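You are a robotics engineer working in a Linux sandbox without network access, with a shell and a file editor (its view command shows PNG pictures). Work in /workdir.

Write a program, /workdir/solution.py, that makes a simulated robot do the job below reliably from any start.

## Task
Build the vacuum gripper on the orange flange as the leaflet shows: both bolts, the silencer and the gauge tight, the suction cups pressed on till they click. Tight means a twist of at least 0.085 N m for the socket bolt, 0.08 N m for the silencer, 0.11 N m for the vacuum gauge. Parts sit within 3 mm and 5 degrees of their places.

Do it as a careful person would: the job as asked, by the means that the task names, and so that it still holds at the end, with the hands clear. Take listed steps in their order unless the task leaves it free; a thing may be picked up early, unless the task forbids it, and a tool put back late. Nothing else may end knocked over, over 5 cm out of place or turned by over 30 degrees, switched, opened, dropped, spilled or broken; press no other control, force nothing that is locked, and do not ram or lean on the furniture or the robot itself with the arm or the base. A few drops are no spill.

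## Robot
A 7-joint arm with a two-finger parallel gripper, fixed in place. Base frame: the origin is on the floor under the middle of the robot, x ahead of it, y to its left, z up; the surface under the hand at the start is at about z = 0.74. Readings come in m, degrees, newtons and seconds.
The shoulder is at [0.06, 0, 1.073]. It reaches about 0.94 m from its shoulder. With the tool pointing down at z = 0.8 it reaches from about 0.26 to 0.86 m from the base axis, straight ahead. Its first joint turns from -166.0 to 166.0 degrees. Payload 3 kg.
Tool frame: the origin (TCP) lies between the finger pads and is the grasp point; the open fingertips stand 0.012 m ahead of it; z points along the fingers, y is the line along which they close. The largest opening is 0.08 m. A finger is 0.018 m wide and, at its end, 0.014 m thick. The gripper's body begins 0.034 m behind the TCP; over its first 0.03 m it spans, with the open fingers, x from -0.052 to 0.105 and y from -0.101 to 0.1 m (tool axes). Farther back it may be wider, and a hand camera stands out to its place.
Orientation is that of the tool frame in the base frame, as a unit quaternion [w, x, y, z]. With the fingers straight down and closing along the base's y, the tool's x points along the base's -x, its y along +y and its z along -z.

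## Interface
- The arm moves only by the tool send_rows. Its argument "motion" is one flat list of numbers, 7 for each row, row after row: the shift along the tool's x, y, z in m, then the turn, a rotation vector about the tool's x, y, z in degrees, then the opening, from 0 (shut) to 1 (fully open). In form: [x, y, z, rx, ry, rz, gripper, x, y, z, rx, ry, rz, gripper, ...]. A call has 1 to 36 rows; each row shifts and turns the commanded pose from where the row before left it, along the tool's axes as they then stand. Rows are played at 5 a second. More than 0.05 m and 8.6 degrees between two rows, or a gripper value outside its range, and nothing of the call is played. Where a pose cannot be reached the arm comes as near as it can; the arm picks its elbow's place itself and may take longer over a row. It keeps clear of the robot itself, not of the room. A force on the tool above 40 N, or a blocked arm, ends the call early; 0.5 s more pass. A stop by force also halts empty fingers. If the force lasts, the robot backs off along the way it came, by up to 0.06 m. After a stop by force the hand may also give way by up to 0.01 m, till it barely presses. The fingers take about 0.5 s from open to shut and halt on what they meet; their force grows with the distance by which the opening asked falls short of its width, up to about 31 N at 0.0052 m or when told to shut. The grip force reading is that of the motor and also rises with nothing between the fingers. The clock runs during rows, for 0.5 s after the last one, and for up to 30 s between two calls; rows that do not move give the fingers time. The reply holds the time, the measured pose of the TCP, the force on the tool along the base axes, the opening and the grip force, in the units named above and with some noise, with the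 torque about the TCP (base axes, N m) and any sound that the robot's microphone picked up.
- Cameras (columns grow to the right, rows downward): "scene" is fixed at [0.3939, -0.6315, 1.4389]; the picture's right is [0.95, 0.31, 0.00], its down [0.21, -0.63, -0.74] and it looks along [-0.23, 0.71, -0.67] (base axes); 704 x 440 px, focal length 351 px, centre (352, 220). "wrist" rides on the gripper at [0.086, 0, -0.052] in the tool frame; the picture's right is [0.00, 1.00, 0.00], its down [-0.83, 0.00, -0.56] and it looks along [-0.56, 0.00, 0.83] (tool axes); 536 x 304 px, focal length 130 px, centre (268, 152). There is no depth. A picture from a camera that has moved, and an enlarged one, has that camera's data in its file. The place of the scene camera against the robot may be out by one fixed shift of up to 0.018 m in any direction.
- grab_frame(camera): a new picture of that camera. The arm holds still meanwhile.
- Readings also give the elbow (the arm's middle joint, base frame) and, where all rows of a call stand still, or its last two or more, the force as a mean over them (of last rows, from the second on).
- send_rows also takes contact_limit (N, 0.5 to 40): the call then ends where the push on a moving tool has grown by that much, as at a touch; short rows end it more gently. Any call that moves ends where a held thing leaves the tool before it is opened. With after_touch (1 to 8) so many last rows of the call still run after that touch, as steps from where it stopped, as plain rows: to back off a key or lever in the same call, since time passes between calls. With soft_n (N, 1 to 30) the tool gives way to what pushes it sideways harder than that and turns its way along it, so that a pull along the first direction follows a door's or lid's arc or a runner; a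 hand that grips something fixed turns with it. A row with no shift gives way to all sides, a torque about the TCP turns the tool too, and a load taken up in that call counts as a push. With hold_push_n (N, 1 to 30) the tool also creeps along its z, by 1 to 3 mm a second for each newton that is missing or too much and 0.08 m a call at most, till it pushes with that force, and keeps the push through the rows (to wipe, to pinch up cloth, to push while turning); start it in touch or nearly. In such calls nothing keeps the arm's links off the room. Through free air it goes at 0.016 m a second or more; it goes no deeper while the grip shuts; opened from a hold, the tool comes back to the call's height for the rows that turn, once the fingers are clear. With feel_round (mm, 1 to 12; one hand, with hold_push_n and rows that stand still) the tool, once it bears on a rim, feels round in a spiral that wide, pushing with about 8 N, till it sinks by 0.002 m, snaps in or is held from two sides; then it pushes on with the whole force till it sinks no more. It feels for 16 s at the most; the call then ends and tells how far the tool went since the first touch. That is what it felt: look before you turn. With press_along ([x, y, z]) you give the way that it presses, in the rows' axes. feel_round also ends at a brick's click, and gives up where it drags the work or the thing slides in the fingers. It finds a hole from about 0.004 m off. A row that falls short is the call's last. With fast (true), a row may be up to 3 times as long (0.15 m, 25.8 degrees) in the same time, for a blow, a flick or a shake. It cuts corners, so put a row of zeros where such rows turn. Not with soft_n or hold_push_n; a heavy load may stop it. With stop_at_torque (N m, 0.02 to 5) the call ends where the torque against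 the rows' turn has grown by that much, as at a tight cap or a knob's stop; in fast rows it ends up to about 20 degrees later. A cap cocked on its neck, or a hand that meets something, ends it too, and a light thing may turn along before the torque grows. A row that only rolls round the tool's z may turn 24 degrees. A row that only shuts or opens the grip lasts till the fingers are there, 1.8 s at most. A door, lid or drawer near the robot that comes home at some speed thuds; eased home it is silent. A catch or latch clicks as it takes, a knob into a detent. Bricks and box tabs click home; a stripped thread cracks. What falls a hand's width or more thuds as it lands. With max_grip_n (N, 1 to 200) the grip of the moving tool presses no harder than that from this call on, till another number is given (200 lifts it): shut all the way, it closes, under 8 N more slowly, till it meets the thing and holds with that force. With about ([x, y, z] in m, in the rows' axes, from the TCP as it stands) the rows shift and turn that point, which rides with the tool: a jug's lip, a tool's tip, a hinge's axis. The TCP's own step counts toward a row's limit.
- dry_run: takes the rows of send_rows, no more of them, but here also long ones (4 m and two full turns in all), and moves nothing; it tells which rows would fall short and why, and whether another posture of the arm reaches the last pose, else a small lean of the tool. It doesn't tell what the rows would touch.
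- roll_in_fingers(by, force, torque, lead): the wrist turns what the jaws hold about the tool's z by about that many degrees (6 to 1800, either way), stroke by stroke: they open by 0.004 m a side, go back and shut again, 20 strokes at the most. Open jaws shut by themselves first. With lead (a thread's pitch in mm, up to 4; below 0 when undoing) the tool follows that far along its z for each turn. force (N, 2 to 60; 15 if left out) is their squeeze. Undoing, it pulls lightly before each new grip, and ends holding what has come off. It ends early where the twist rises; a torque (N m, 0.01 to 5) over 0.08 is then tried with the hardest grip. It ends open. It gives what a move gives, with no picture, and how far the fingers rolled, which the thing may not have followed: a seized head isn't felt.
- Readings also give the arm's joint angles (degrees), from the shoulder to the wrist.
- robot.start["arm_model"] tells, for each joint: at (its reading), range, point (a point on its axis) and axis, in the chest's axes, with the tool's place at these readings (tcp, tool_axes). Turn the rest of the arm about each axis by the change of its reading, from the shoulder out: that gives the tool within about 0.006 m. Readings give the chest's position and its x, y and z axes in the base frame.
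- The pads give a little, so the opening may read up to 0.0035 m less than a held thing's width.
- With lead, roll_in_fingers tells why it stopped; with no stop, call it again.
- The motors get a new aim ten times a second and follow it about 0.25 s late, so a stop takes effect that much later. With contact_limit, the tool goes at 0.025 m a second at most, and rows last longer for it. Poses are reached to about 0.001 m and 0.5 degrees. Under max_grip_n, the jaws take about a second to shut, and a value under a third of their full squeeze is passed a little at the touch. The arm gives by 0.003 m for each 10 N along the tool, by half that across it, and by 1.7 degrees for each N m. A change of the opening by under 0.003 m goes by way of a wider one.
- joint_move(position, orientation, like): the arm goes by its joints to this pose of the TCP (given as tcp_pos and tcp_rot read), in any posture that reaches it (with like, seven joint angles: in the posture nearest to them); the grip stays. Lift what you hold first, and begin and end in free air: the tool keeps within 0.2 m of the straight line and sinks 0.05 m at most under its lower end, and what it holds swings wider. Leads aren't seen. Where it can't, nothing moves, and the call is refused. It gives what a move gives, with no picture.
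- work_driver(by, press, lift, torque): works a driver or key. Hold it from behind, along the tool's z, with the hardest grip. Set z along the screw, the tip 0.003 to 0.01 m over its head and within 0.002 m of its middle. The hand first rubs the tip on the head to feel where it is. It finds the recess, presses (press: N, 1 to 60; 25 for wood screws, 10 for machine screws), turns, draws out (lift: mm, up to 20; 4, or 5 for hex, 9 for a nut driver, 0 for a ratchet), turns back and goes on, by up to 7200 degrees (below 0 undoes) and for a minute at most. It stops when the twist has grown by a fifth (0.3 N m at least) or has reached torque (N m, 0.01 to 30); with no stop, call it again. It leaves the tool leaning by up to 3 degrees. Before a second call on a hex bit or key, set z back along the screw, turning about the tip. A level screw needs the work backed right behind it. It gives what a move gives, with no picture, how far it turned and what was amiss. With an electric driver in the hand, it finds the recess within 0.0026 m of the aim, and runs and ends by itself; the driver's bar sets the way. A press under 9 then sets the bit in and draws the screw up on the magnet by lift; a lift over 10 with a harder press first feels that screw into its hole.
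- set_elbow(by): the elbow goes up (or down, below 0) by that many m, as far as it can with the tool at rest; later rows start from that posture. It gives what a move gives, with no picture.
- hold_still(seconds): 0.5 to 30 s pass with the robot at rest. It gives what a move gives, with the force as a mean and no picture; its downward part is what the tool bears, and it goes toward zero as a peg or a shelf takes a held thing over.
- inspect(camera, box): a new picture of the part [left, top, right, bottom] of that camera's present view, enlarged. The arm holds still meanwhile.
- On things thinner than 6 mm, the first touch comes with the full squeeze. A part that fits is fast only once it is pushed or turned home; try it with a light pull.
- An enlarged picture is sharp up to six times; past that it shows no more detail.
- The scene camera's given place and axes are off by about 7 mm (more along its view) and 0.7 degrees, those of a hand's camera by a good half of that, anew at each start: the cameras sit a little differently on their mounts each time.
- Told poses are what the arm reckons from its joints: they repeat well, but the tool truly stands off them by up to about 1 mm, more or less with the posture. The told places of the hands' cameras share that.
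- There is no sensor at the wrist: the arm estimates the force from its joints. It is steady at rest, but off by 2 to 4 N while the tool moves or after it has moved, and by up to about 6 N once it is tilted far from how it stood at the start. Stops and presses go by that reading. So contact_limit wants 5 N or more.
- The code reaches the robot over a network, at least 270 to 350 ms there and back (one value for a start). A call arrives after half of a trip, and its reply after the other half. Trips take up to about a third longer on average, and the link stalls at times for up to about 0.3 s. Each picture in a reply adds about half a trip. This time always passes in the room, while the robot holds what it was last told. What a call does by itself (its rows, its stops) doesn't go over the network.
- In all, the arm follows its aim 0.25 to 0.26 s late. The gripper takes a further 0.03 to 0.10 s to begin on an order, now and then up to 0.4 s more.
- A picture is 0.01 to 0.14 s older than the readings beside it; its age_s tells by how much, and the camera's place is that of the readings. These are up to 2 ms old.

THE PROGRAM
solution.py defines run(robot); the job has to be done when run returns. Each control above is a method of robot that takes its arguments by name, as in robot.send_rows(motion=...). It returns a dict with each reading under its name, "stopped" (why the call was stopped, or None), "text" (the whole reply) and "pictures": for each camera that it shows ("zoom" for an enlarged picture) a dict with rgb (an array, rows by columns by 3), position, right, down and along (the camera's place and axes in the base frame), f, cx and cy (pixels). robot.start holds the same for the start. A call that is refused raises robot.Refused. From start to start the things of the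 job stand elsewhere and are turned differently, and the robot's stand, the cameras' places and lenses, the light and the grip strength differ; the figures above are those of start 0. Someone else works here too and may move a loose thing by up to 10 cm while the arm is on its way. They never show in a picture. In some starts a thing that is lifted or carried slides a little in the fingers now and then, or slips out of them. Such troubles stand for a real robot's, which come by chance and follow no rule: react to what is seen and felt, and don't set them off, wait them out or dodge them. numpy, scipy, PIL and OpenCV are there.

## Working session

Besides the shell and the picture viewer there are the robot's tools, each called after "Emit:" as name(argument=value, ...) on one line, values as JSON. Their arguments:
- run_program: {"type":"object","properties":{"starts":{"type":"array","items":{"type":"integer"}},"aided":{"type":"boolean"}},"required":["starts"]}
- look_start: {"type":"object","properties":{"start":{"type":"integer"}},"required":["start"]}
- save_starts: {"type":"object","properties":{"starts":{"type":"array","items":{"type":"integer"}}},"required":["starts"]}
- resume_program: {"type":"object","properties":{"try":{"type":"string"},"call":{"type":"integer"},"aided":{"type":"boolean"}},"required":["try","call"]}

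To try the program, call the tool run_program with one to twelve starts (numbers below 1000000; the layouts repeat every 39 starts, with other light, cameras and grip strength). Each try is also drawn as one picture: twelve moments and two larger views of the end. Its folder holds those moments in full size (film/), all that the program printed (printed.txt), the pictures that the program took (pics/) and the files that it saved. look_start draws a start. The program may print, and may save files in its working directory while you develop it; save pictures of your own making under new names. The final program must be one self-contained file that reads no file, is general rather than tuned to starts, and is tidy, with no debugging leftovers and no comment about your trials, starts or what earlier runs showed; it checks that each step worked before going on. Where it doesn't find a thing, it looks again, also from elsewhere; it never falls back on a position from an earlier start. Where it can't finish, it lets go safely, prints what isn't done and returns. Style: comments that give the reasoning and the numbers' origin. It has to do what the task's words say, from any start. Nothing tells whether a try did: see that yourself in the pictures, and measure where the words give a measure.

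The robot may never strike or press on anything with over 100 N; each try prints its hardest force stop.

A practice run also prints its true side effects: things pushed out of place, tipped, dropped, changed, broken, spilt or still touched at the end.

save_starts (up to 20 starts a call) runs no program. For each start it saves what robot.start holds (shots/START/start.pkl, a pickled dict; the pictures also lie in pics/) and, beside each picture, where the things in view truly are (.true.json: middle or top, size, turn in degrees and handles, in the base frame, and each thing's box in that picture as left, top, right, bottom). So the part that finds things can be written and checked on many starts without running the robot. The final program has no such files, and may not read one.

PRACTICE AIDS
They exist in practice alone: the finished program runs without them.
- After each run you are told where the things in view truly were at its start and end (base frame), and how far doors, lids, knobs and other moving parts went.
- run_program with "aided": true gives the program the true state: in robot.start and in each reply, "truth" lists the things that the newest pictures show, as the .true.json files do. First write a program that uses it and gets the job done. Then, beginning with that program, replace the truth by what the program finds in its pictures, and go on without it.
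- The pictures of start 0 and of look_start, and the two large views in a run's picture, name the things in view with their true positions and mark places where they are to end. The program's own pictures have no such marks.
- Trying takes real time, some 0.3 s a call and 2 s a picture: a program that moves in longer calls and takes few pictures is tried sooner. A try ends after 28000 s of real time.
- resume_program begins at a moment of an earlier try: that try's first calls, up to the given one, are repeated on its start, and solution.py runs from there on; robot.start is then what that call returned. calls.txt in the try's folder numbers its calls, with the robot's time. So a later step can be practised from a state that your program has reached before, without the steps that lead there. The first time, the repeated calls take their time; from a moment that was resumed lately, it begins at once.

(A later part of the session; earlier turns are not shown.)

```bash
cd /workdir; cat src/80_hand.py
```

```text
# ---------------------------------------------------------------- picking up and putting down

class Grasp:
    """Where the fingers take a kind.

    level: the height on its axis where they touch it, and width: how wide it is there.
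    depth, aside: where that point lies on the pads, which reach 12 mm ahead of the TCP and 9 to each side.
    rough: the fingers meet it askew, so it is only good for moving it to a better place.
    """

    def __init__(self, level, width, depth, aside=0.0, play=10.0, rough=False):
        self.level, self.width, self.depth, self.aside, self.opening = level, width, depth, aside, width + play
        self.rough = rough

    def at_the_tips(self, depth, aside):
        return Grasp(self.level, self.width, depth, aside, self.opening - self.width, self.rough)

    def tool(self, pose, yaw, lean):
        return hand_pose(place(pose, (0, 0, self.level)), yaw, lean) @ shift(self.aside, 0, -self.depth)


GRASPS = {
    disc_kind: Grasp(9, 57, 6, play=13),
    plate_kind: Grasp(20, 20, 6),  # by the boss, with the tips above the dowels; the plate itself is too wide
    bolt_kind: Grasp(29, 10, 8, aside=3.5),  # by the head, off the pads' middle so that they pass the boss
    key_kind: Grasp(87, 18, 0, play=18),
    cartridge_kind: Grasp(30, 12, 6),
    silencer_kind: Grasp(21, 26, 6),
    gauge_kind: Grasp(21, 29, 7),
    cup_kind: Grasp(25, 30, -2),
}
NECK_GRASP = Grasp(5, 15, 5)  # for a cup that stands on its rim
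# Near the bench the hand can lean from -44 degrees, where its camera would touch, to 56, where its back would.
LEANS, STEEP, LEAN_LIMIT = (0, 10, -10, 20, -20, 30, -30, 40, -40), (56, 50, 45), 44


def upright_lean(grip):
    """How the hand leans when the part that it holds so stands upright."""
    return np.degrees(np.arctan2(grip[0, 2], -grip[2, 2]))


def holding(grip, pose, yaw):
    """The tool's pose with a part so held at `pose`, turned about its axis to bring the hand to `yaw`."""
    if yaw is not None:
        pose = pose @ turn(z=yaw - yaw_of(pose @ invert(grip)))
    return pose @ invert(grip)


class Handler(Cell):
    """Takes things, watches them in the fingers and puts them down."""

    def near(self, thing):
        return [other.body for other in self.others(thing)
                if other.kind is not leaflet_kind and np.linalg.norm(other.middle - thing.middle) < 200]

    def strain(self, tool):
        """A small cost that keeps the wrist mid-range, and a leaning hand in the arm's plane."""
        sideways = np.sin(np.radians(yaw_of(tool) - azimuth(tool[:3, 3] - self.arm.shoulder)))
        return abs(self.arm.wrist_turn(tool) + 45) / 200 + abs(sideways * tool[2, 0]) * 2

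    # -- taking

    def ways_in(self, thing):
        """Groups of (grasp, yaw, lean), the most useful first.

        A thing that is not upright is taken as nearly along its own axis as the bench allows.
        """
        kind, pose, tilt = thing.kind, thing.pose, tilt_of(thing.pose)
        grasp = NECK_GRASP if kind is cup_kind and tilt > 160 else GRASPS[kind]
        inward, heading = azimuth(self.arm.shoulder - pose[:3, 3]), azimuth(pose[:, 2])
        all_round = inward + np.arange(0, 360, 10)

        def group(grasps, yaws, lean):
            # The wrist allows a steep lean only with the fingers pointing toward the robot.
            plans = [(grasp, yaw, lean) for grasp, yaw in zip(grasps, yaws) if lean < 45 or abs(wrap(yaw - inward)) < 41]
            tips = ((7, 3), (9, 5.5), (10, 6.5)) if lies(pose) else ((7, 3), (9, 5.5)) if lean else ()
            return plans + [(grasp.at_the_tips(depth, aside * np.sign(lean)), yaw, lean)
                            for grasp, yaw, _ in plans for depth, aside in tips]

        if not lies(pose):
            yaws = azimuth(pose[:, 0]) + np.array([90, -90]) if kind is key_kind else all_round
            for lean in STEEP + LEANS if tilt > 160 else LEANS + STEEP[::-1]:
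                yield group(itertools.repeat(grasp), yaws, lean)
            return
        for lean in (*STEEP, 40, 30, -30, 20, -20):
            if tilt - abs(lean) < LEAN_LIMIT:
                yield group([grasp], [heading + 180 * (lean > 0)], lean)
        for lean in LEANS:
            yield group([grasp] * 2, [heading, heading + 180], lean)
        spread = [2 * np.abs((thing.skin - thing.middle) @ hand_pose((0, 0, 0), yaw)[:3, 1]).max() for yaw in all_round]
        for lean in LEANS:
            yield group([Grasp(kind.middle[2], width, 5, play=7, rough=True) for width in spread], all_round, lean)

    def plan_grasp(self, thing, things=None, most_lean=90, suits=lambda grip: True):
        """(grasp, yaw, lean) with room for the hand, a view of the thing and a grip that `suits`, or None."""
        things = [other for other in (self.others() if things is None else things)
                  if other is not thing and (other.kind is leaflet_kind or np.linalg.norm(other.middle - thing.middle) < 400)]
        points = np.concatenate([thing.skin] + [other.skin for other in things])
        screens = [other.body for other in things if other.kind is not leaflet_kind]
        for least in (2.5, 1.0):
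            for plans in self.ways_in(thing):
                rated = []
                for grasp, yaw, lean in plans:
                    tool = grasp.tool(thing.pose, yaw, lean)
                    if abs(lean) <= most_lean and suits(invert(tool) @ thing.pose):
                        room = self.room(tool, grasp.opening, points)
                        if room > least and self.room(tool, grasp.width + 2, thing.skin) > 0.5:
                            cost = self.strain(tool) + grasp.depth / 4 - min(room, 4.5) + grasp.width / 10
                            rated.append((cost, len(rated), tool, (grasp, yaw, lean)))
                for _, _, tool, plan in sorted(rated):
                    hover = backed(tool, 60)
                    eye = (hover @ self.camera.MOUNT)[:3, 3]
                    if (all(self.room(raised(hover, by), plan[0].opening, points) > 3 for by in (20, 45))
                            and self.reachable(tool, points) and self.reachable(raised(hover, 30), points)
                            and in_sight(thing.skin[::5], eye, screens).mean() > 0.6):
                        return plan
        return None

    def fit_resting(self, thing, pose, views):
        """A resting thing may differ from its guess by a shift, and by turns about the bench's axes."""
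        level = invert(pose) @ shift(*place(pose, thing.kind.middle))
        turns = thing.kind.spin or thing.kind is disc_kind or lies(pose)
        spread = 2, 2, 1, 3 * lies(pose), 3 * lies(pose), 3 * bool(turns)
        return Fit(thing.kind.shape, pose, views, spread, self.near(thing), about=level)

    def first_look(self, thing):
        """Find the thing in a close-up; it may turn out to rest otherwise than it seemed from afar."""
        kind, near = thing.kind, self.near(thing)
        view = self.look_at(thing.body)
        poses = [thing.pose, search(kind.shape, thing.pose, [view], 5, near)]
        if kind is disc_kind:
            # Its four holes differ only in size, so each of four ways round is tried.
            pose = best_of(DISC, spun(poses[1], 45, 1.5), [view])
            poses = [pose @ turn(z=angle) for angle in (0, 90, 180, 270)]
        foot = shift(*thing.middle[:2], thing.skin[:, 2].min()) @ turn(z=azimuth(thing.pose[:, 2]) - 90)
        for rest in filter(lies, kind.rests) if lies(thing.pose) else ():
            guesses = [pose @ rest for spot in spun(foot, 16, 4) for pose in shifted(spot, 4, 0.8)]
            poses.append(best_of(kind.shape, guesses, [view], near))
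        fit = max((self.fit_resting(thing, pose, [view]) for pose in poses), key=lambda fit: fit.support)
        if fit.support < 0.45:
            raise Trouble(f"the {kind.name} is not where it was seen")
        thing.pose = fit.pose
        if kind.marks is not None:
            # The marked end shows some three times as much pattern as the other.
            other = fit.pose @ shift(z=kind.shape.length) @ turn(x=180)
            odds = 1.6 if tilt_of(fit.pose) < 20 else 1.0
            if pattern(kind.marks, other, [view], near) > odds * pattern(kind.marks, fit.pose, [view], near):
                thing.pose = other
        return view

    def pick(self, thing, plan):
        """Take a thing as planned; nothing is taken if a close look calls for another plan."""
        arm, kind, guess = self.arm, thing.kind, thing.pose
        grasp, yaw, lean = plan
        axis = 0 if kind is key_kind else 2

        def tool():
            swing = azimuth(thing.pose[:, axis]) - azimuth(guess[:, axis]) if kind is key_kind or lies(guess) else 0
            return grasp.tool(thing.pose, yaw + swing, lean)

        def look_again():
            views.append(self.look_at(thing.body))
            fit = self.fit_resting(thing, thing.pose, views)
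            if fit.last_support < 0.25:
                raise Trouble(f"the {kind.name} is no longer where it was seen")
            thing.pose = fit.pose

        arm.opening = grasp.opening
        self.travel(backed(tool(), 60))
        if not self.all_in_place():
            raise Trouble("something on the bench has been moved")
        views = [self.first_look(thing)]
        if thing.pose[:3, 2] @ guess[:3, 2] < np.cos(np.radians(8)):
            return
        # A second look on the way down gives the height as well.
        arm.go(backed(tool(), 22), speed=80)
        look_again()
        arm.home_in(tool(), -tool()[:3, 2], within=0.6)
        look_again()
        grip = invert(views[-1].tool) @ thing.pose
        grip[1, 3] -= place(grip, (0, 0, grasp.level))[1]  # the fingers centre it
        arm.jaws(0, 200)
        self.held, self.grip, self.first_grip, self.grasp, self.lean = thing, grip, grip, grasp, lean
        thing.perched = False
        self.withdraw(35)
        self.check_grip()

    def withdraw(self, by):
        """Leave straight up if there is room, else the way the fingers point."""
        arm, points = self.arm, self.obstacles()
        ways = [[raised(arm.aim, part) for part in span(4, by, 10)],
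                [backed(raised(arm.aim, 4), part) for part in span(0, by, 10)]]
        rooms = [min(self.room(tool, arm.width, points) for tool in way) for way in ways]
        way = ways[0] if self.held and rooms[0] > min(2.0, rooms[1] - 0.5) else ways[1]
        arm.go(way[0], way[-1], speed=50)

    def check_grip(self):
        """Find the held thing in the fingers again; it may have slid or be gone."""
        arm, kind = self.arm, self.held.kind
        if arm.width < 3 or (abs(arm.width - self.grasp.width) > 5 and not self.grasp.rough):
            raise Trouble(f"the {kind.name} is not in the fingers as it should be")
        if self.grasp.rough:
            return
        view = self.look_at((kind.shape, arm.pose @ self.grip))
        view.screens += [other.body for other in self.others() if other.kind in (plate_kind, key_kind) or other.mounted
                         if np.linalg.norm(other.middle - arm.pose[:3, 3]) < 170]
        spin = 3 * bool(kind.spin or kind is disc_kind)
        about = invert(self.first_grip)
        # One picture tells little along its line of sight, so the fit keeps to where the thing was taken.
        fit = Fit(kind.shape, view.tool @ self.first_grip, [view], (0.3, 1, 0.7, 1, 2, spin), about=about)
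        if fit.support < 0.75:
            # Between flat pads a thing can shift in their plane and swing about the closing line.
            slid = [view.tool @ shift(x, 0, z) @ turn(y=angle) @ self.first_grip
                    for x in span(-6, 6, 1) for z in span(-10, 10, 1) for angle in span(-20, 20, 2)]
            other = Fit(kind.shape, best_of(kind.shape, slid, [view]), [view], (2, 1, 2, 1, 3, spin), about=about)
            if other.support > fit.support + 0.12:
                fit, self.first_grip = other, invert(view.tool) @ other.pose
        if fit.support < 0.35:
            raise Trouble(f"the {kind.name} does not show in the fingers as it should")
        self.grip = invert(view.tool) @ fit.pose

    # -- putting down

    def plan_placing(self, thing, grip, pose, yaws):
        """[yaw] at which the hand has the most room to bring a thing down to `pose` and open, or []."""
        points, opening = self.obstacles(thing), GRASPS[thing.kind].opening - 2
        points = points[np.linalg.norm(points - pose[:3, 3], axis=1) < 350]
        rated = []
        for yaw in yaws:
            tool = holding(grip, pose, yaw)
            room = min(self.room(raised(tool, by), opening, points) for by in (0, 12, 30))
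            if room > 1.0:
                rated.append((self.strain(tool) - min(room, 6), len(rated), tool, yaw))
        for _, _, tool, yaw in sorted(rated):
            if self.reachable(tool, points) and self.reachable(raised(tool, 100), points):
                return [yaw]
        return []

    def bring(self, base, seat, entry, yaw):
        """Bring the held part to 3 mm over the place where it meets `base`, `entry` above its `seat` there.

        Part and base are measured by the same camera in the same posture, so the errors of both cancel.
        Returns the tool's pose with the part at its seat.
        """
        arm = self.arm

        def tool(height):
            return raised(holding(self.grip, base.pose @ seat, yaw), height)

        self.travel(tool(entry + 55))
        views = []
        for height in (55, 14):
            if views:
                arm.go(tool(entry + height), speed=60)
            self.check_grip()
            views.append(self.look_at(base.body))
            views[-1].screens.append((self.held.kind.shape, views[-1].tool @ self.grip))
            pose = base.pose if base.mounted else search(base.kind.shape, base.pose, views, 5)
            fit = Fit(base.kind.shape, pose, views, (1, 1, 0.5 * len(views), 0, 0, 0.3 if base.mounted else 2), self.near(base))
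            if fit.support > 0.35:
                base.pose = fit.pose
            elif not base.mounted:
                raise Trouble(f"the {base.kind.name} does not show where it should")
        arm.home_in(tool(entry + 3), UP, self.grip[:3, 3])
        return tool(0)

    def let_go(self, opening=None):
        arm, thing = self.arm, self.held
        thing.pose = arm.pose @ self.grip
        # The arm gives 0.3 mm a newton; unless that is eased off, the hand lurches on as it opens.
        pressing = min(arm.pose[2, 3] - arm.aim[2, 3], 0.3 * (arm.force[2] - 4))
        if pressing > 0.5:
            arm.play([raised(arm.aim, pressing)])
        arm.jaws(opening or self.grasp.opening - 2)
        self.held = None
        return thing

    def free_spots(self, radius):
        """Places on the bare bench for a thing of this radius, the roomiest in easy reach first."""
        inside = ndimage.binary_erosion(self.search.area, iterations=10 + int(radius / 3))
        spots = self.search.ground[::6, ::6][inside[::6, ::6]]
        # The plate's place over the flange counts as taken from the start.
        taken = np.r_[self.obstacles(), place(self.flange.pose, plate_kind.skin)][:, :2]
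        room = cKDTree(taken).query(spots[:, :2])[0] - radius
        out = np.linalg.norm((spots - self.arm.shoulder)[:, :2], axis=1)
        merit = np.minimum(room, 110) - np.abs(out - 540) / 4 - np.linalg.norm(spots - self.arm.pose[:3, 3], axis=1) / 20
        usable = (room > 8) & (out > 350) & (out < 770)
        return spots[usable][np.argsort(-merit[usable])]

    def plan_parking(self, opening):
        """The tool's pose for setting the held thing down, as near to upright as the hand can lean."""
        kind, points = self.held.kind, self.obstacles()
        skin, upright = place(self.grip, kind.skin), upright_lean(self.grip)
        spots = self.free_spots(np.linalg.norm(kind.skin[:, :2], axis=1).max())[:400:4]
        # A cup let go at up to 105 degrees is well past tipping over, and comes to lie on its side.
        tilts = [0, *map(tilt_of, filter(lies, kind.rests)), *(92, 100, 105) * (kind is cup_kind)]
        leans = [(upright - np.sign(upright) * tilt, tilt) for tilt in tilts if not self.grasp.rough]
        for lean, tilt in leans + [(self.lean, None)]:
            for spot in spots if -LEAN_LIMIT < lean < STEEP[0] + 1 else ():
                inward = azimuth(self.arm.shoulder - spot)
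                for swing in (0, 180, 30, -30, 150, -150, 60, -60, 90, -90, 120, -120):
                    tool = hand_pose((0, 0, 0), inward + swing, lean)
                    foot = place(tool, skin)
                    tool = shift(*(spot - [*foot[:, :2].mean(0), foot[:, 2].min()])) @ tool
                    if lies(tool @ self.grip):
                        # Its top is to point away from the robot, where the hand can come at it steeply.
                        if abs(wrap(azimuth((tool @ self.grip)[:, 2]) - inward)) < (145 if tilt else 90):
                            continue
                        tool = raised(tool, 1.5)
                    if (all(self.room(raised(tool, by), opening, points) > 1 for by in (0, 25))
                            and self.reachable(tool, points) and self.reachable(raised(tool, 70), points)):
                        return tool
        raise Trouble(f"there is no place to put the {kind.name} down")

    def put_down(self):
        """Set the held thing on a free place."""
        arm, rough = self.arm, self.grasp.rough
        opening = max(self.grasp.opening, GRASPS[self.held.kind].opening)
        tool = self.plan_parking(opening)
        self.travel(raised(tool, 35))
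        arm.go(raised(tool, 8), speed=50)
        arm.lower(raised(tool, -1), 10, speed=8)
        thing = self.let_go(opening)
        self.withdraw(50)
        if rough or tilt_of(thing.pose) > 5:
            self.survey()
```

```bash
cd /workdir; cat src/90_job.py
```

```text
# ---------------------------------------------------------------- the job

# Heights of the parts' undersides over the plate's: where they first meet it, and where they end.
BOLT_ENTRY, BOLT_RESTING, BOLT_SEAT = 7.0, -15.0, -19.0
CARTRIDGE_ENTRY, CARTRIDGE_SEAT = 26.5, 7.0
SILENCER_ENTRY, SILENCER_RESTING, SILENCER_SEAT = 43.0, 23.2, 20.0
GAUGE_ENTRY, GAUGE_RESTING, GAUGE_SEAT = 37.6, 35.2, 32.1
CUP_ENTRY, CUP_SEAT = 46.5, 40.3
SMALL_PARTS = (bolt_kind, cartridge_kind, silencer_kind, gauge_kind, cup_kind)
ALL_ROUND = np.arange(0, 360, 5)


class Job(Handler):

    def __init__(self, robot):
        super().__init__(robot)
        self.plate = self.key_seat = None

    # -- getting hold of a part

    def move_away(self, thing):
        """Carry a thing to a free place. False if the hand cannot get at it."""
        plan = self.plan_grasp(thing)
        if plan:
            self.pick(thing, plan)
        if self.held:
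            self.put_down()
        return bool(plan)

    def make_room(self, thing):
        """Move away the small part that is most in the way of this one. False if that would not help."""
        neighbours = [other for other in self.others(thing) if other.kind in SMALL_PARTS + (disc_kind,) and not other.mounted]
        neighbours.sort(key=lambda other: np.linalg.norm(other.middle - thing.middle))
        if self.plan_grasp(thing, self.others(*neighbours[:4])):
            for count in (1, 2, 3, 4):
                for away in itertools.combinations(neighbours[:4], count):
                    if self.plan_grasp(thing, self.others(*away)) and any(map(self.move_away, away)):
                        return True
        return False

    def fetch(self, kind, pose, yaws):
        """Take a loose part so that it can be put at `pose`, regrasping as needed. Returns the hand's yaw there."""
        def placing(thing, grip):
            # The plate hides the flange unless the camera looks past one of its long sides.
            if abs(upright_lean(grip)) > 32 or (kind is plate_kind and abs(grip[1, 0]) < 0.75):
                return []
            return self.plan_placing(thing, grip, pose, yaws)

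        for _ in range(12):
            if self.held:
                if self.held.kind is kind and not self.grasp.rough:
                    for yaw in placing(self.held, self.grip):
                        return yaw
                self.put_down()
            loose = sorted(self.loose(kind), key=lambda thing: (
                not thing.perched, round(tilt_of(thing.pose) / 45), np.linalg.norm(thing.middle - pose[:3, 3])))
            if not loose:
                raise Trouble(f"no loose {kind.name} is to be seen")
            for thing in loose:
                plan = (len(yaws) == 1 and self.plan_grasp(thing, suits=lambda grip: placing(thing, grip))
                        or self.plan_grasp(thing))
                if plan:
                    self.pick(thing, plan)
                    break
            else:
                if not any(map(self.make_room, loose)):
                    raise Trouble(f"the hand cannot get at the {kind.name}")
        raise Trouble(f"no way was found to hold the {kind.name} upright")

    def clear_under_plate(self):
        """Move the parts that the hand could not well reach when their turn has come."""
        plate = Thing(plate_kind, raised(self.flange.pose, DISC.length))
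        fittings = [Thing(kind, plate.pose @ shift(*seat)) for kind, seat in (
            (silencer_kind, (0, 0, SILENCER_SEAT)), (gauge_kind, (*PORT_PLACE, GAUGE_SEAT)),
            *((cup_kind, (*stem, CUP_SEAT)) for stem in STEM_PLACES))]

        def hemmed_in(thing):
            fixed = [other for other in self.others() if other.kind not in SMALL_PARTS + (plate_kind,)] + [plate]
            fixed += fittings * (thing.kind is cup_kind) + fittings[:1] * (thing.kind is gauge_kind)
            return not self.plan_grasp(thing, fixed, most_lean=20)

        for _ in range(10):
            near = [thing for thing in self.others() if thing.kind in SMALL_PARTS
                    and np.linalg.norm((thing.middle - plate.middle)[:2]) < 190]
            if self.held or not any(self.move_away(thing) or self.make_room(thing) for thing in filter(hemmed_in, near)):
                return

    # -- putting it in

    def insert(self, base, seat, entry, yaw, force):
        """Put the held part on its seat in `base`; the depth reached, or a cup's click, tells that it is in."""
        arm, kind = self.arm, self.held.kind

        def short():
            return arm.pose[2, 3] - tool[2, 3]

        def home():
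            return any("snap" in sound for sound in arm.sounds) if kind is cup_kind else short() < 1.5

        for attempt in range(3):
            tool = self.bring(base, seat, entry, yaw)
            arm.sounds.clear()
            # The arm gives by 0.3 mm a newton, so it has to aim that far past the seat.
            arm.lower(raised(tool, -0.25 * force), force)
            if not home() and short() < 2.5 and kind is cup_kind:
                arm.lower(raised(tool, -10), 35)
                if short() < 0.7:
                    return
            if not home() and attempt:
                # It has missed the hole twice: feel for that in a small spiral.
                arm.leave_to("send_rows", motion=[0.0] * 7 * 5, hold_push_n=min(force, 24), feel_round=3,
                             press_along=[float(value) for value in -arm.aim[2, :3]])
            if home():
                return
            arm.go(raised(arm.aim, 20), speed=30)
        raise Trouble(f"the {kind.name} does not go in")

    def height_over(self, base, thing, highest):
        """How high a part stands on `base`, seen from the hand's present place; None if it does not show."""
        pose = Fit(base.kind.shape, base.pose, [self.look_at(base.body)], (1, 1, 1, 0, 0, 0.3), self.near(base)).pose
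        guess = pose @ invert(base.pose) @ thing.pose
        view, near = self.look_at(thing.body, (thing.kind.shape, raised(guess, highest))), self.near(thing)
        guesses = [best_of(thing.kind.shape, [raised(guess, by) for by in span(low, high, 0.4)], [view], near)
                   for low, high in ((-5, 5), (-5, highest))]
        fit = max((Fit(thing.kind.shape, guess, [view], (0.3, 0.3, 2, 0.5, 0.5, 0), near) for guess in guesses),
                  key=lambda fit: fit.support)
        return (invert(pose) @ fit.pose)[2, 3] if fit.support > 0.4 else None

    def confirm(self, base, thing, entry):
        """See that a part is at its seat, from a second side if need be."""
        arm, wanted = self.arm, (invert(base.pose) @ thing.pose)[2, 3]
        for swing in (0, 70, -140):
            if swing or np.linalg.norm((arm.pose[:3, 3] - thing.middle)[:2]) > 50:
                self.travel(hand_pose((*thing.middle[:2], FLANGE_TOP + 130), yaw_of(arm.pose) + swing))
            height = self.height_over(base, thing, entry + 2)
            if height is not None and abs(height - wanted) < 2.0:
                return
        thing.mounted = False
        if height is None:
            self.things.remove(thing)
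        else:
            thing.pose, thing.perched = raised(thing.pose, height - wanted), True
        raise Trouble(f"the {thing.kind.name} is not at its seat")

    def built_in(self, kind, pose):
        return next((thing for thing in self.things if thing.kind is kind and thing.mounted
                     and np.linalg.norm((thing.pose - pose)[:2, 3]) < 8), None)

    def mount(self, kind, base, seat, entry, yaws=ALL_ROUND, force=12):
        """Fetch a part, put it at `seat` on `base`, which it meets at the height `entry`, and check it."""
        thing, entry = self.built_in(kind, base.pose @ seat), entry - seat[2, 3]
        if not thing:
            yaw = self.fetch(kind, base.pose @ seat, yaws)
            try:
                self.insert(base, seat, entry, yaw, force)
            except Trouble:
                # If it has left the fingers right over its seat, it may well be there.
                if self.arm.width > 3 or np.linalg.norm((self.arm.pose - base.pose @ seat)[:2, 3]) > 25:
                    raise
            thing = self.let_go()
            thing.pose, thing.mounted = base.pose @ seat, True
            self.withdraw(55)
            if kind is cup_kind and "pop" in " ".join(self.arm.sounds).split("snap")[-1]:
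                thing.mounted, thing.perched = False, True
                raise Trouble("the suction cup has popped off again")
        self.confirm(base, thing, entry)
        return thing

    # -- the leaflet's steps

    def fit_disc(self):
        self.mount(disc_kind, self.flange, np.eye(4), 24, [None])

    def fit_plate(self):
        if self.loose(plate_kind):
            self.clear_under_plate()
        self.plate = self.mount(plate_kind, self.flange, shift(z=DISC.length), 24, [None], 14)

    def set_bolt(self, x, y):
        # The fingers pass the boss only with the camera side facing away from it.
        outward = azimuth(self.plate.pose[:3, :2] @ (x, y))
        self.mount(bolt_kind, self.plate, shift(x, y, BOLT_RESTING), BOLT_ENTRY, outward + span(-10, 10, 5), force=8)

    def take_key(self):
        """Hold the key along the tool's axis; if it has slid askew, put it back and take it anew."""
        for _ in range(4):
            if self.held:
                self.check_grip()
                if self.held.kind is not key_kind:
                    self.put_down()
                elif np.hypot(*self.grip[:2, 3]) > 4 or tilt_of(self.grip) < 177:
                    self.return_key()
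                else:
                    return
            keys = self.loose(key_kind)
            plan = keys and self.plan_grasp(keys[0], most_lean=0)
            if not plan:
                break
            spin = azimuth((invert(self.block().pose) @ keys[0].pose)[:, 0])
            self.key_seat = KEY_SEAT @ turn(z=spin)
            self.pick(keys[0], plan)
        raise Trouble("the hand cannot get hold of the hex key")

    def block(self):
        for block in self.loose(block_kind):
            return block
        raise Trouble("the drilled block is not to be seen")

    def tighten_bolt(self, x, y):
        """Drive the bolt until the twist has risen twice running, with its head down on the plate."""
        arm, plate = self.arm, self.plate
        head, tight = shift(x, y, BOLT_RESTING + BOLT.length), 0
        for _ in range(14):
            self.take_key()
            if np.linalg.norm((arm.pose @ self.grip - plate.pose @ head)[:3, 3]) > 20:
                yaws = self.plan_placing(self.held, self.grip, raised(plate.pose @ head, 5), ALL_ROUND)
                if not yaws:
                    raise Trouble("there is no room for the key over the bolt")
                self.bring(plate, head, 3, yaws[0])
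            else:
                above = holding(self.grip, raised(plate.pose @ head, 4), yaw_of(arm.pose))
                arm.go(raised(above, 7), speed=30)
                arm.home_in(above, UP, self.grip[:3, 3], within=0.7)
            # 0.25 N m is three times what is asked, and well over the wrist's own friction of 0.1.
            reply = arm.leave_to("work_driver", by=3600, press=10, lift=5, torque=0.25)
            tip = (invert(plate.pose) @ arm.pose @ self.grip)[2, 3]
            # At the end the tip stands some 4 mm deep in a head that bears on the plate.
            seated = "twist" in (reply["stopped"] or "") and tip < BOLT_SEAT + BOLT.length - 2.5
            tight = tight + 1 if seated else 0
            arm.go(raised(arm.aim, 8), speed=20)
            if tight > 1 and reply["turned"] < 30:
                return arm.go(raised(arm.aim, 25), speed=50)
        raise Trouble("the bolt does not come tight")

    def return_key(self):
        if self.held:
            self.insert(self.block(), self.key_seat, 17, None, force=7)
            self.let_go()
            self.withdraw(50)

    def fit_cartridge(self):
        self.mount(cartridge_kind, self.plate, shift(z=CARTRIDGE_SEAT), CARTRIDGE_ENTRY, force=14)

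    def twist_home(self, opening):
        """Turn a seated part on with the hardest grip, and open without turning back. Returns the twist that it bore.

        Rolling may end a few degrees back from the seat, so the last turn is made by hand.
        """
        arm = self.arm

        def step():
            arm.play([arm.aim @ turn(z=2), arm.aim @ turn(z=4)])
            return arm.reply["moment"][2]

        # The reading includes the wrist's own friction, which shows while the fingers are open.
        idle = np.mean([step() for _ in range(3)][1:])
        arm.jaws(0, 200)
        twists = [0.0]
        while len(twists) < 9 and min(twists[-2:]) < 0.2:
            twists.append(step() - idle)
        arm.jaws(opening)
        return np.mean(twists[-2:])

    def screw_on(self, kind, x, y, entry, resting, seat, lead, torque):
        arm, plate, grasp = self.arm, self.plate, GRASPS[kind]
        thing = self.built_in(kind, plate.pose @ shift(x, y)) or self.mount(kind, plate, shift(x, y, resting), entry, force=8)
        # It is taken anew, square and centred, since the wrist turns it about the tool's axis.
        points = self.obstacles()
        tools = [grasp.tool(plate.pose @ shift(x, y, (resting + seat) / 2 + 1), yaw, 0) for yaw in ALL_ROUND]
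        tool = min((tool for tool in tools if -150 < arm.wrist_turn(tool) < 60),
                   key=lambda tool: self.strain(tool) - min(self.room(tool, grasp.opening, points), 4))
        arm.opening = grasp.opening
        self.travel(raised(tool, 25))
        arm.home_in(tool, UP)
        tool = raised(tool, (seat - resting) / 2)
        for _ in range(5):
            # The wrist's own friction adds 0.1 N m to what the robot feels.
            reply = arm.leave_to("roll_in_fingers", by=1440, force=15, torque=torque + 0.1, lead=lead)
            arm.jaws(grasp.opening)
            arm.go(raised(arm.aim, 12), raised(tool, 12), speed=40)
            arm.home_in(tool, UP)
            borne = self.twist_home(grasp.opening) if reply["stopped"] else 0
            if borne > torque + 0.05:
                break
        self.withdraw(55)
        thing.pose = plate.pose @ shift(x, y, seat)
        height = self.height_over(plate, thing, 6)
        if borne <= torque + 0.05 or height is None or height > seat + 1.2:
            raise Trouble(f"the {kind.name} does not come tight")

    def press_cup(self, x, y):
        self.mount(cup_kind, self.plate, shift(x, y, CUP_SEAT), CUP_ENTRY, force=28)

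    # -- the whole

    def steps(self):
        yield "finding the flange", self.find_flange, ()
        yield "looking over the bench", self.survey, ()
        yield "the adapter disc", self.fit_disc, ()
        yield "the gripper plate", self.fit_plate, ()
        for number, spot in enumerate(BOLT_PLACES, 1):
            yield f"putting in bolt {number}", self.set_bolt, spot
        for number, spot in enumerate(BOLT_PLACES, 1):
            yield f"tightening bolt {number}", self.tighten_bolt, spot
        yield "putting the key back", self.return_key, ()
        yield "the ejector cartridge", self.fit_cartridge, ()
        yield "the silencer", self.screw_on, (silencer_kind, 0, 0, SILENCER_ENTRY, SILENCER_RESTING, SILENCER_SEAT, 1.4, 0.08)
        yield "the vacuum gauge", self.screw_on, (gauge_kind, *PORT_PLACE, GAUGE_ENTRY, GAUGE_RESTING, GAUGE_SEAT, 1.0, 0.11)
        for number, spot in enumerate(STEM_PLACES, 1):
            yield f"suction cup {number}", self.press_cup, spot

    def recover(self, thorough=False):
        """After trouble: get clear, empty the fingers and look over the bench again."""
        arm = self.arm
        arm.leave_to("hold_still", seconds=1.0)
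        self.withdraw(40)
        if self.held:
            try:
                self.check_grip()
            except Trouble:
                if arm.width > 3:
                    self.put_down()
                else:
                    self.things.remove(self.held)
                    self.held = None
        if not self.held:
            arm.jaws(60)
        if self.flange:
            self.survey(thorough)

    def attempt(self, name, step, given):
        for count in range(6):
            try:
                if count:
                    self.recover(thorough=count > 1)
                step(*given)
                return True
            except (Trouble, self.arm.robot.Refused) as trouble:
                print(f"{name}: {trouble}")
        return False

    def give_up(self):
        """Leave nothing in the fingers."""
        for way in (self.recover, self.return_key if self.held and self.held.kind is key_kind else self.put_down):
            try:
                if self.held:
                    way()
            except (Trouble, self.arm.robot.Refused) as trouble:
                print(f"letting go: {trouble}")

    def work(self):
        steps = list(self.steps())
        while steps and self.attempt(*steps[0]):
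            steps.pop(0)
        if self.held:
            self.give_up()
        self.arm.play(self.arm.line(raised(self.arm.aim, 60), 100))
        print("Not done: " + ", ".join(name for name, _, _ in steps) if steps else "The gripper is built.")


def run(robot):
    Job(robot).work()
```

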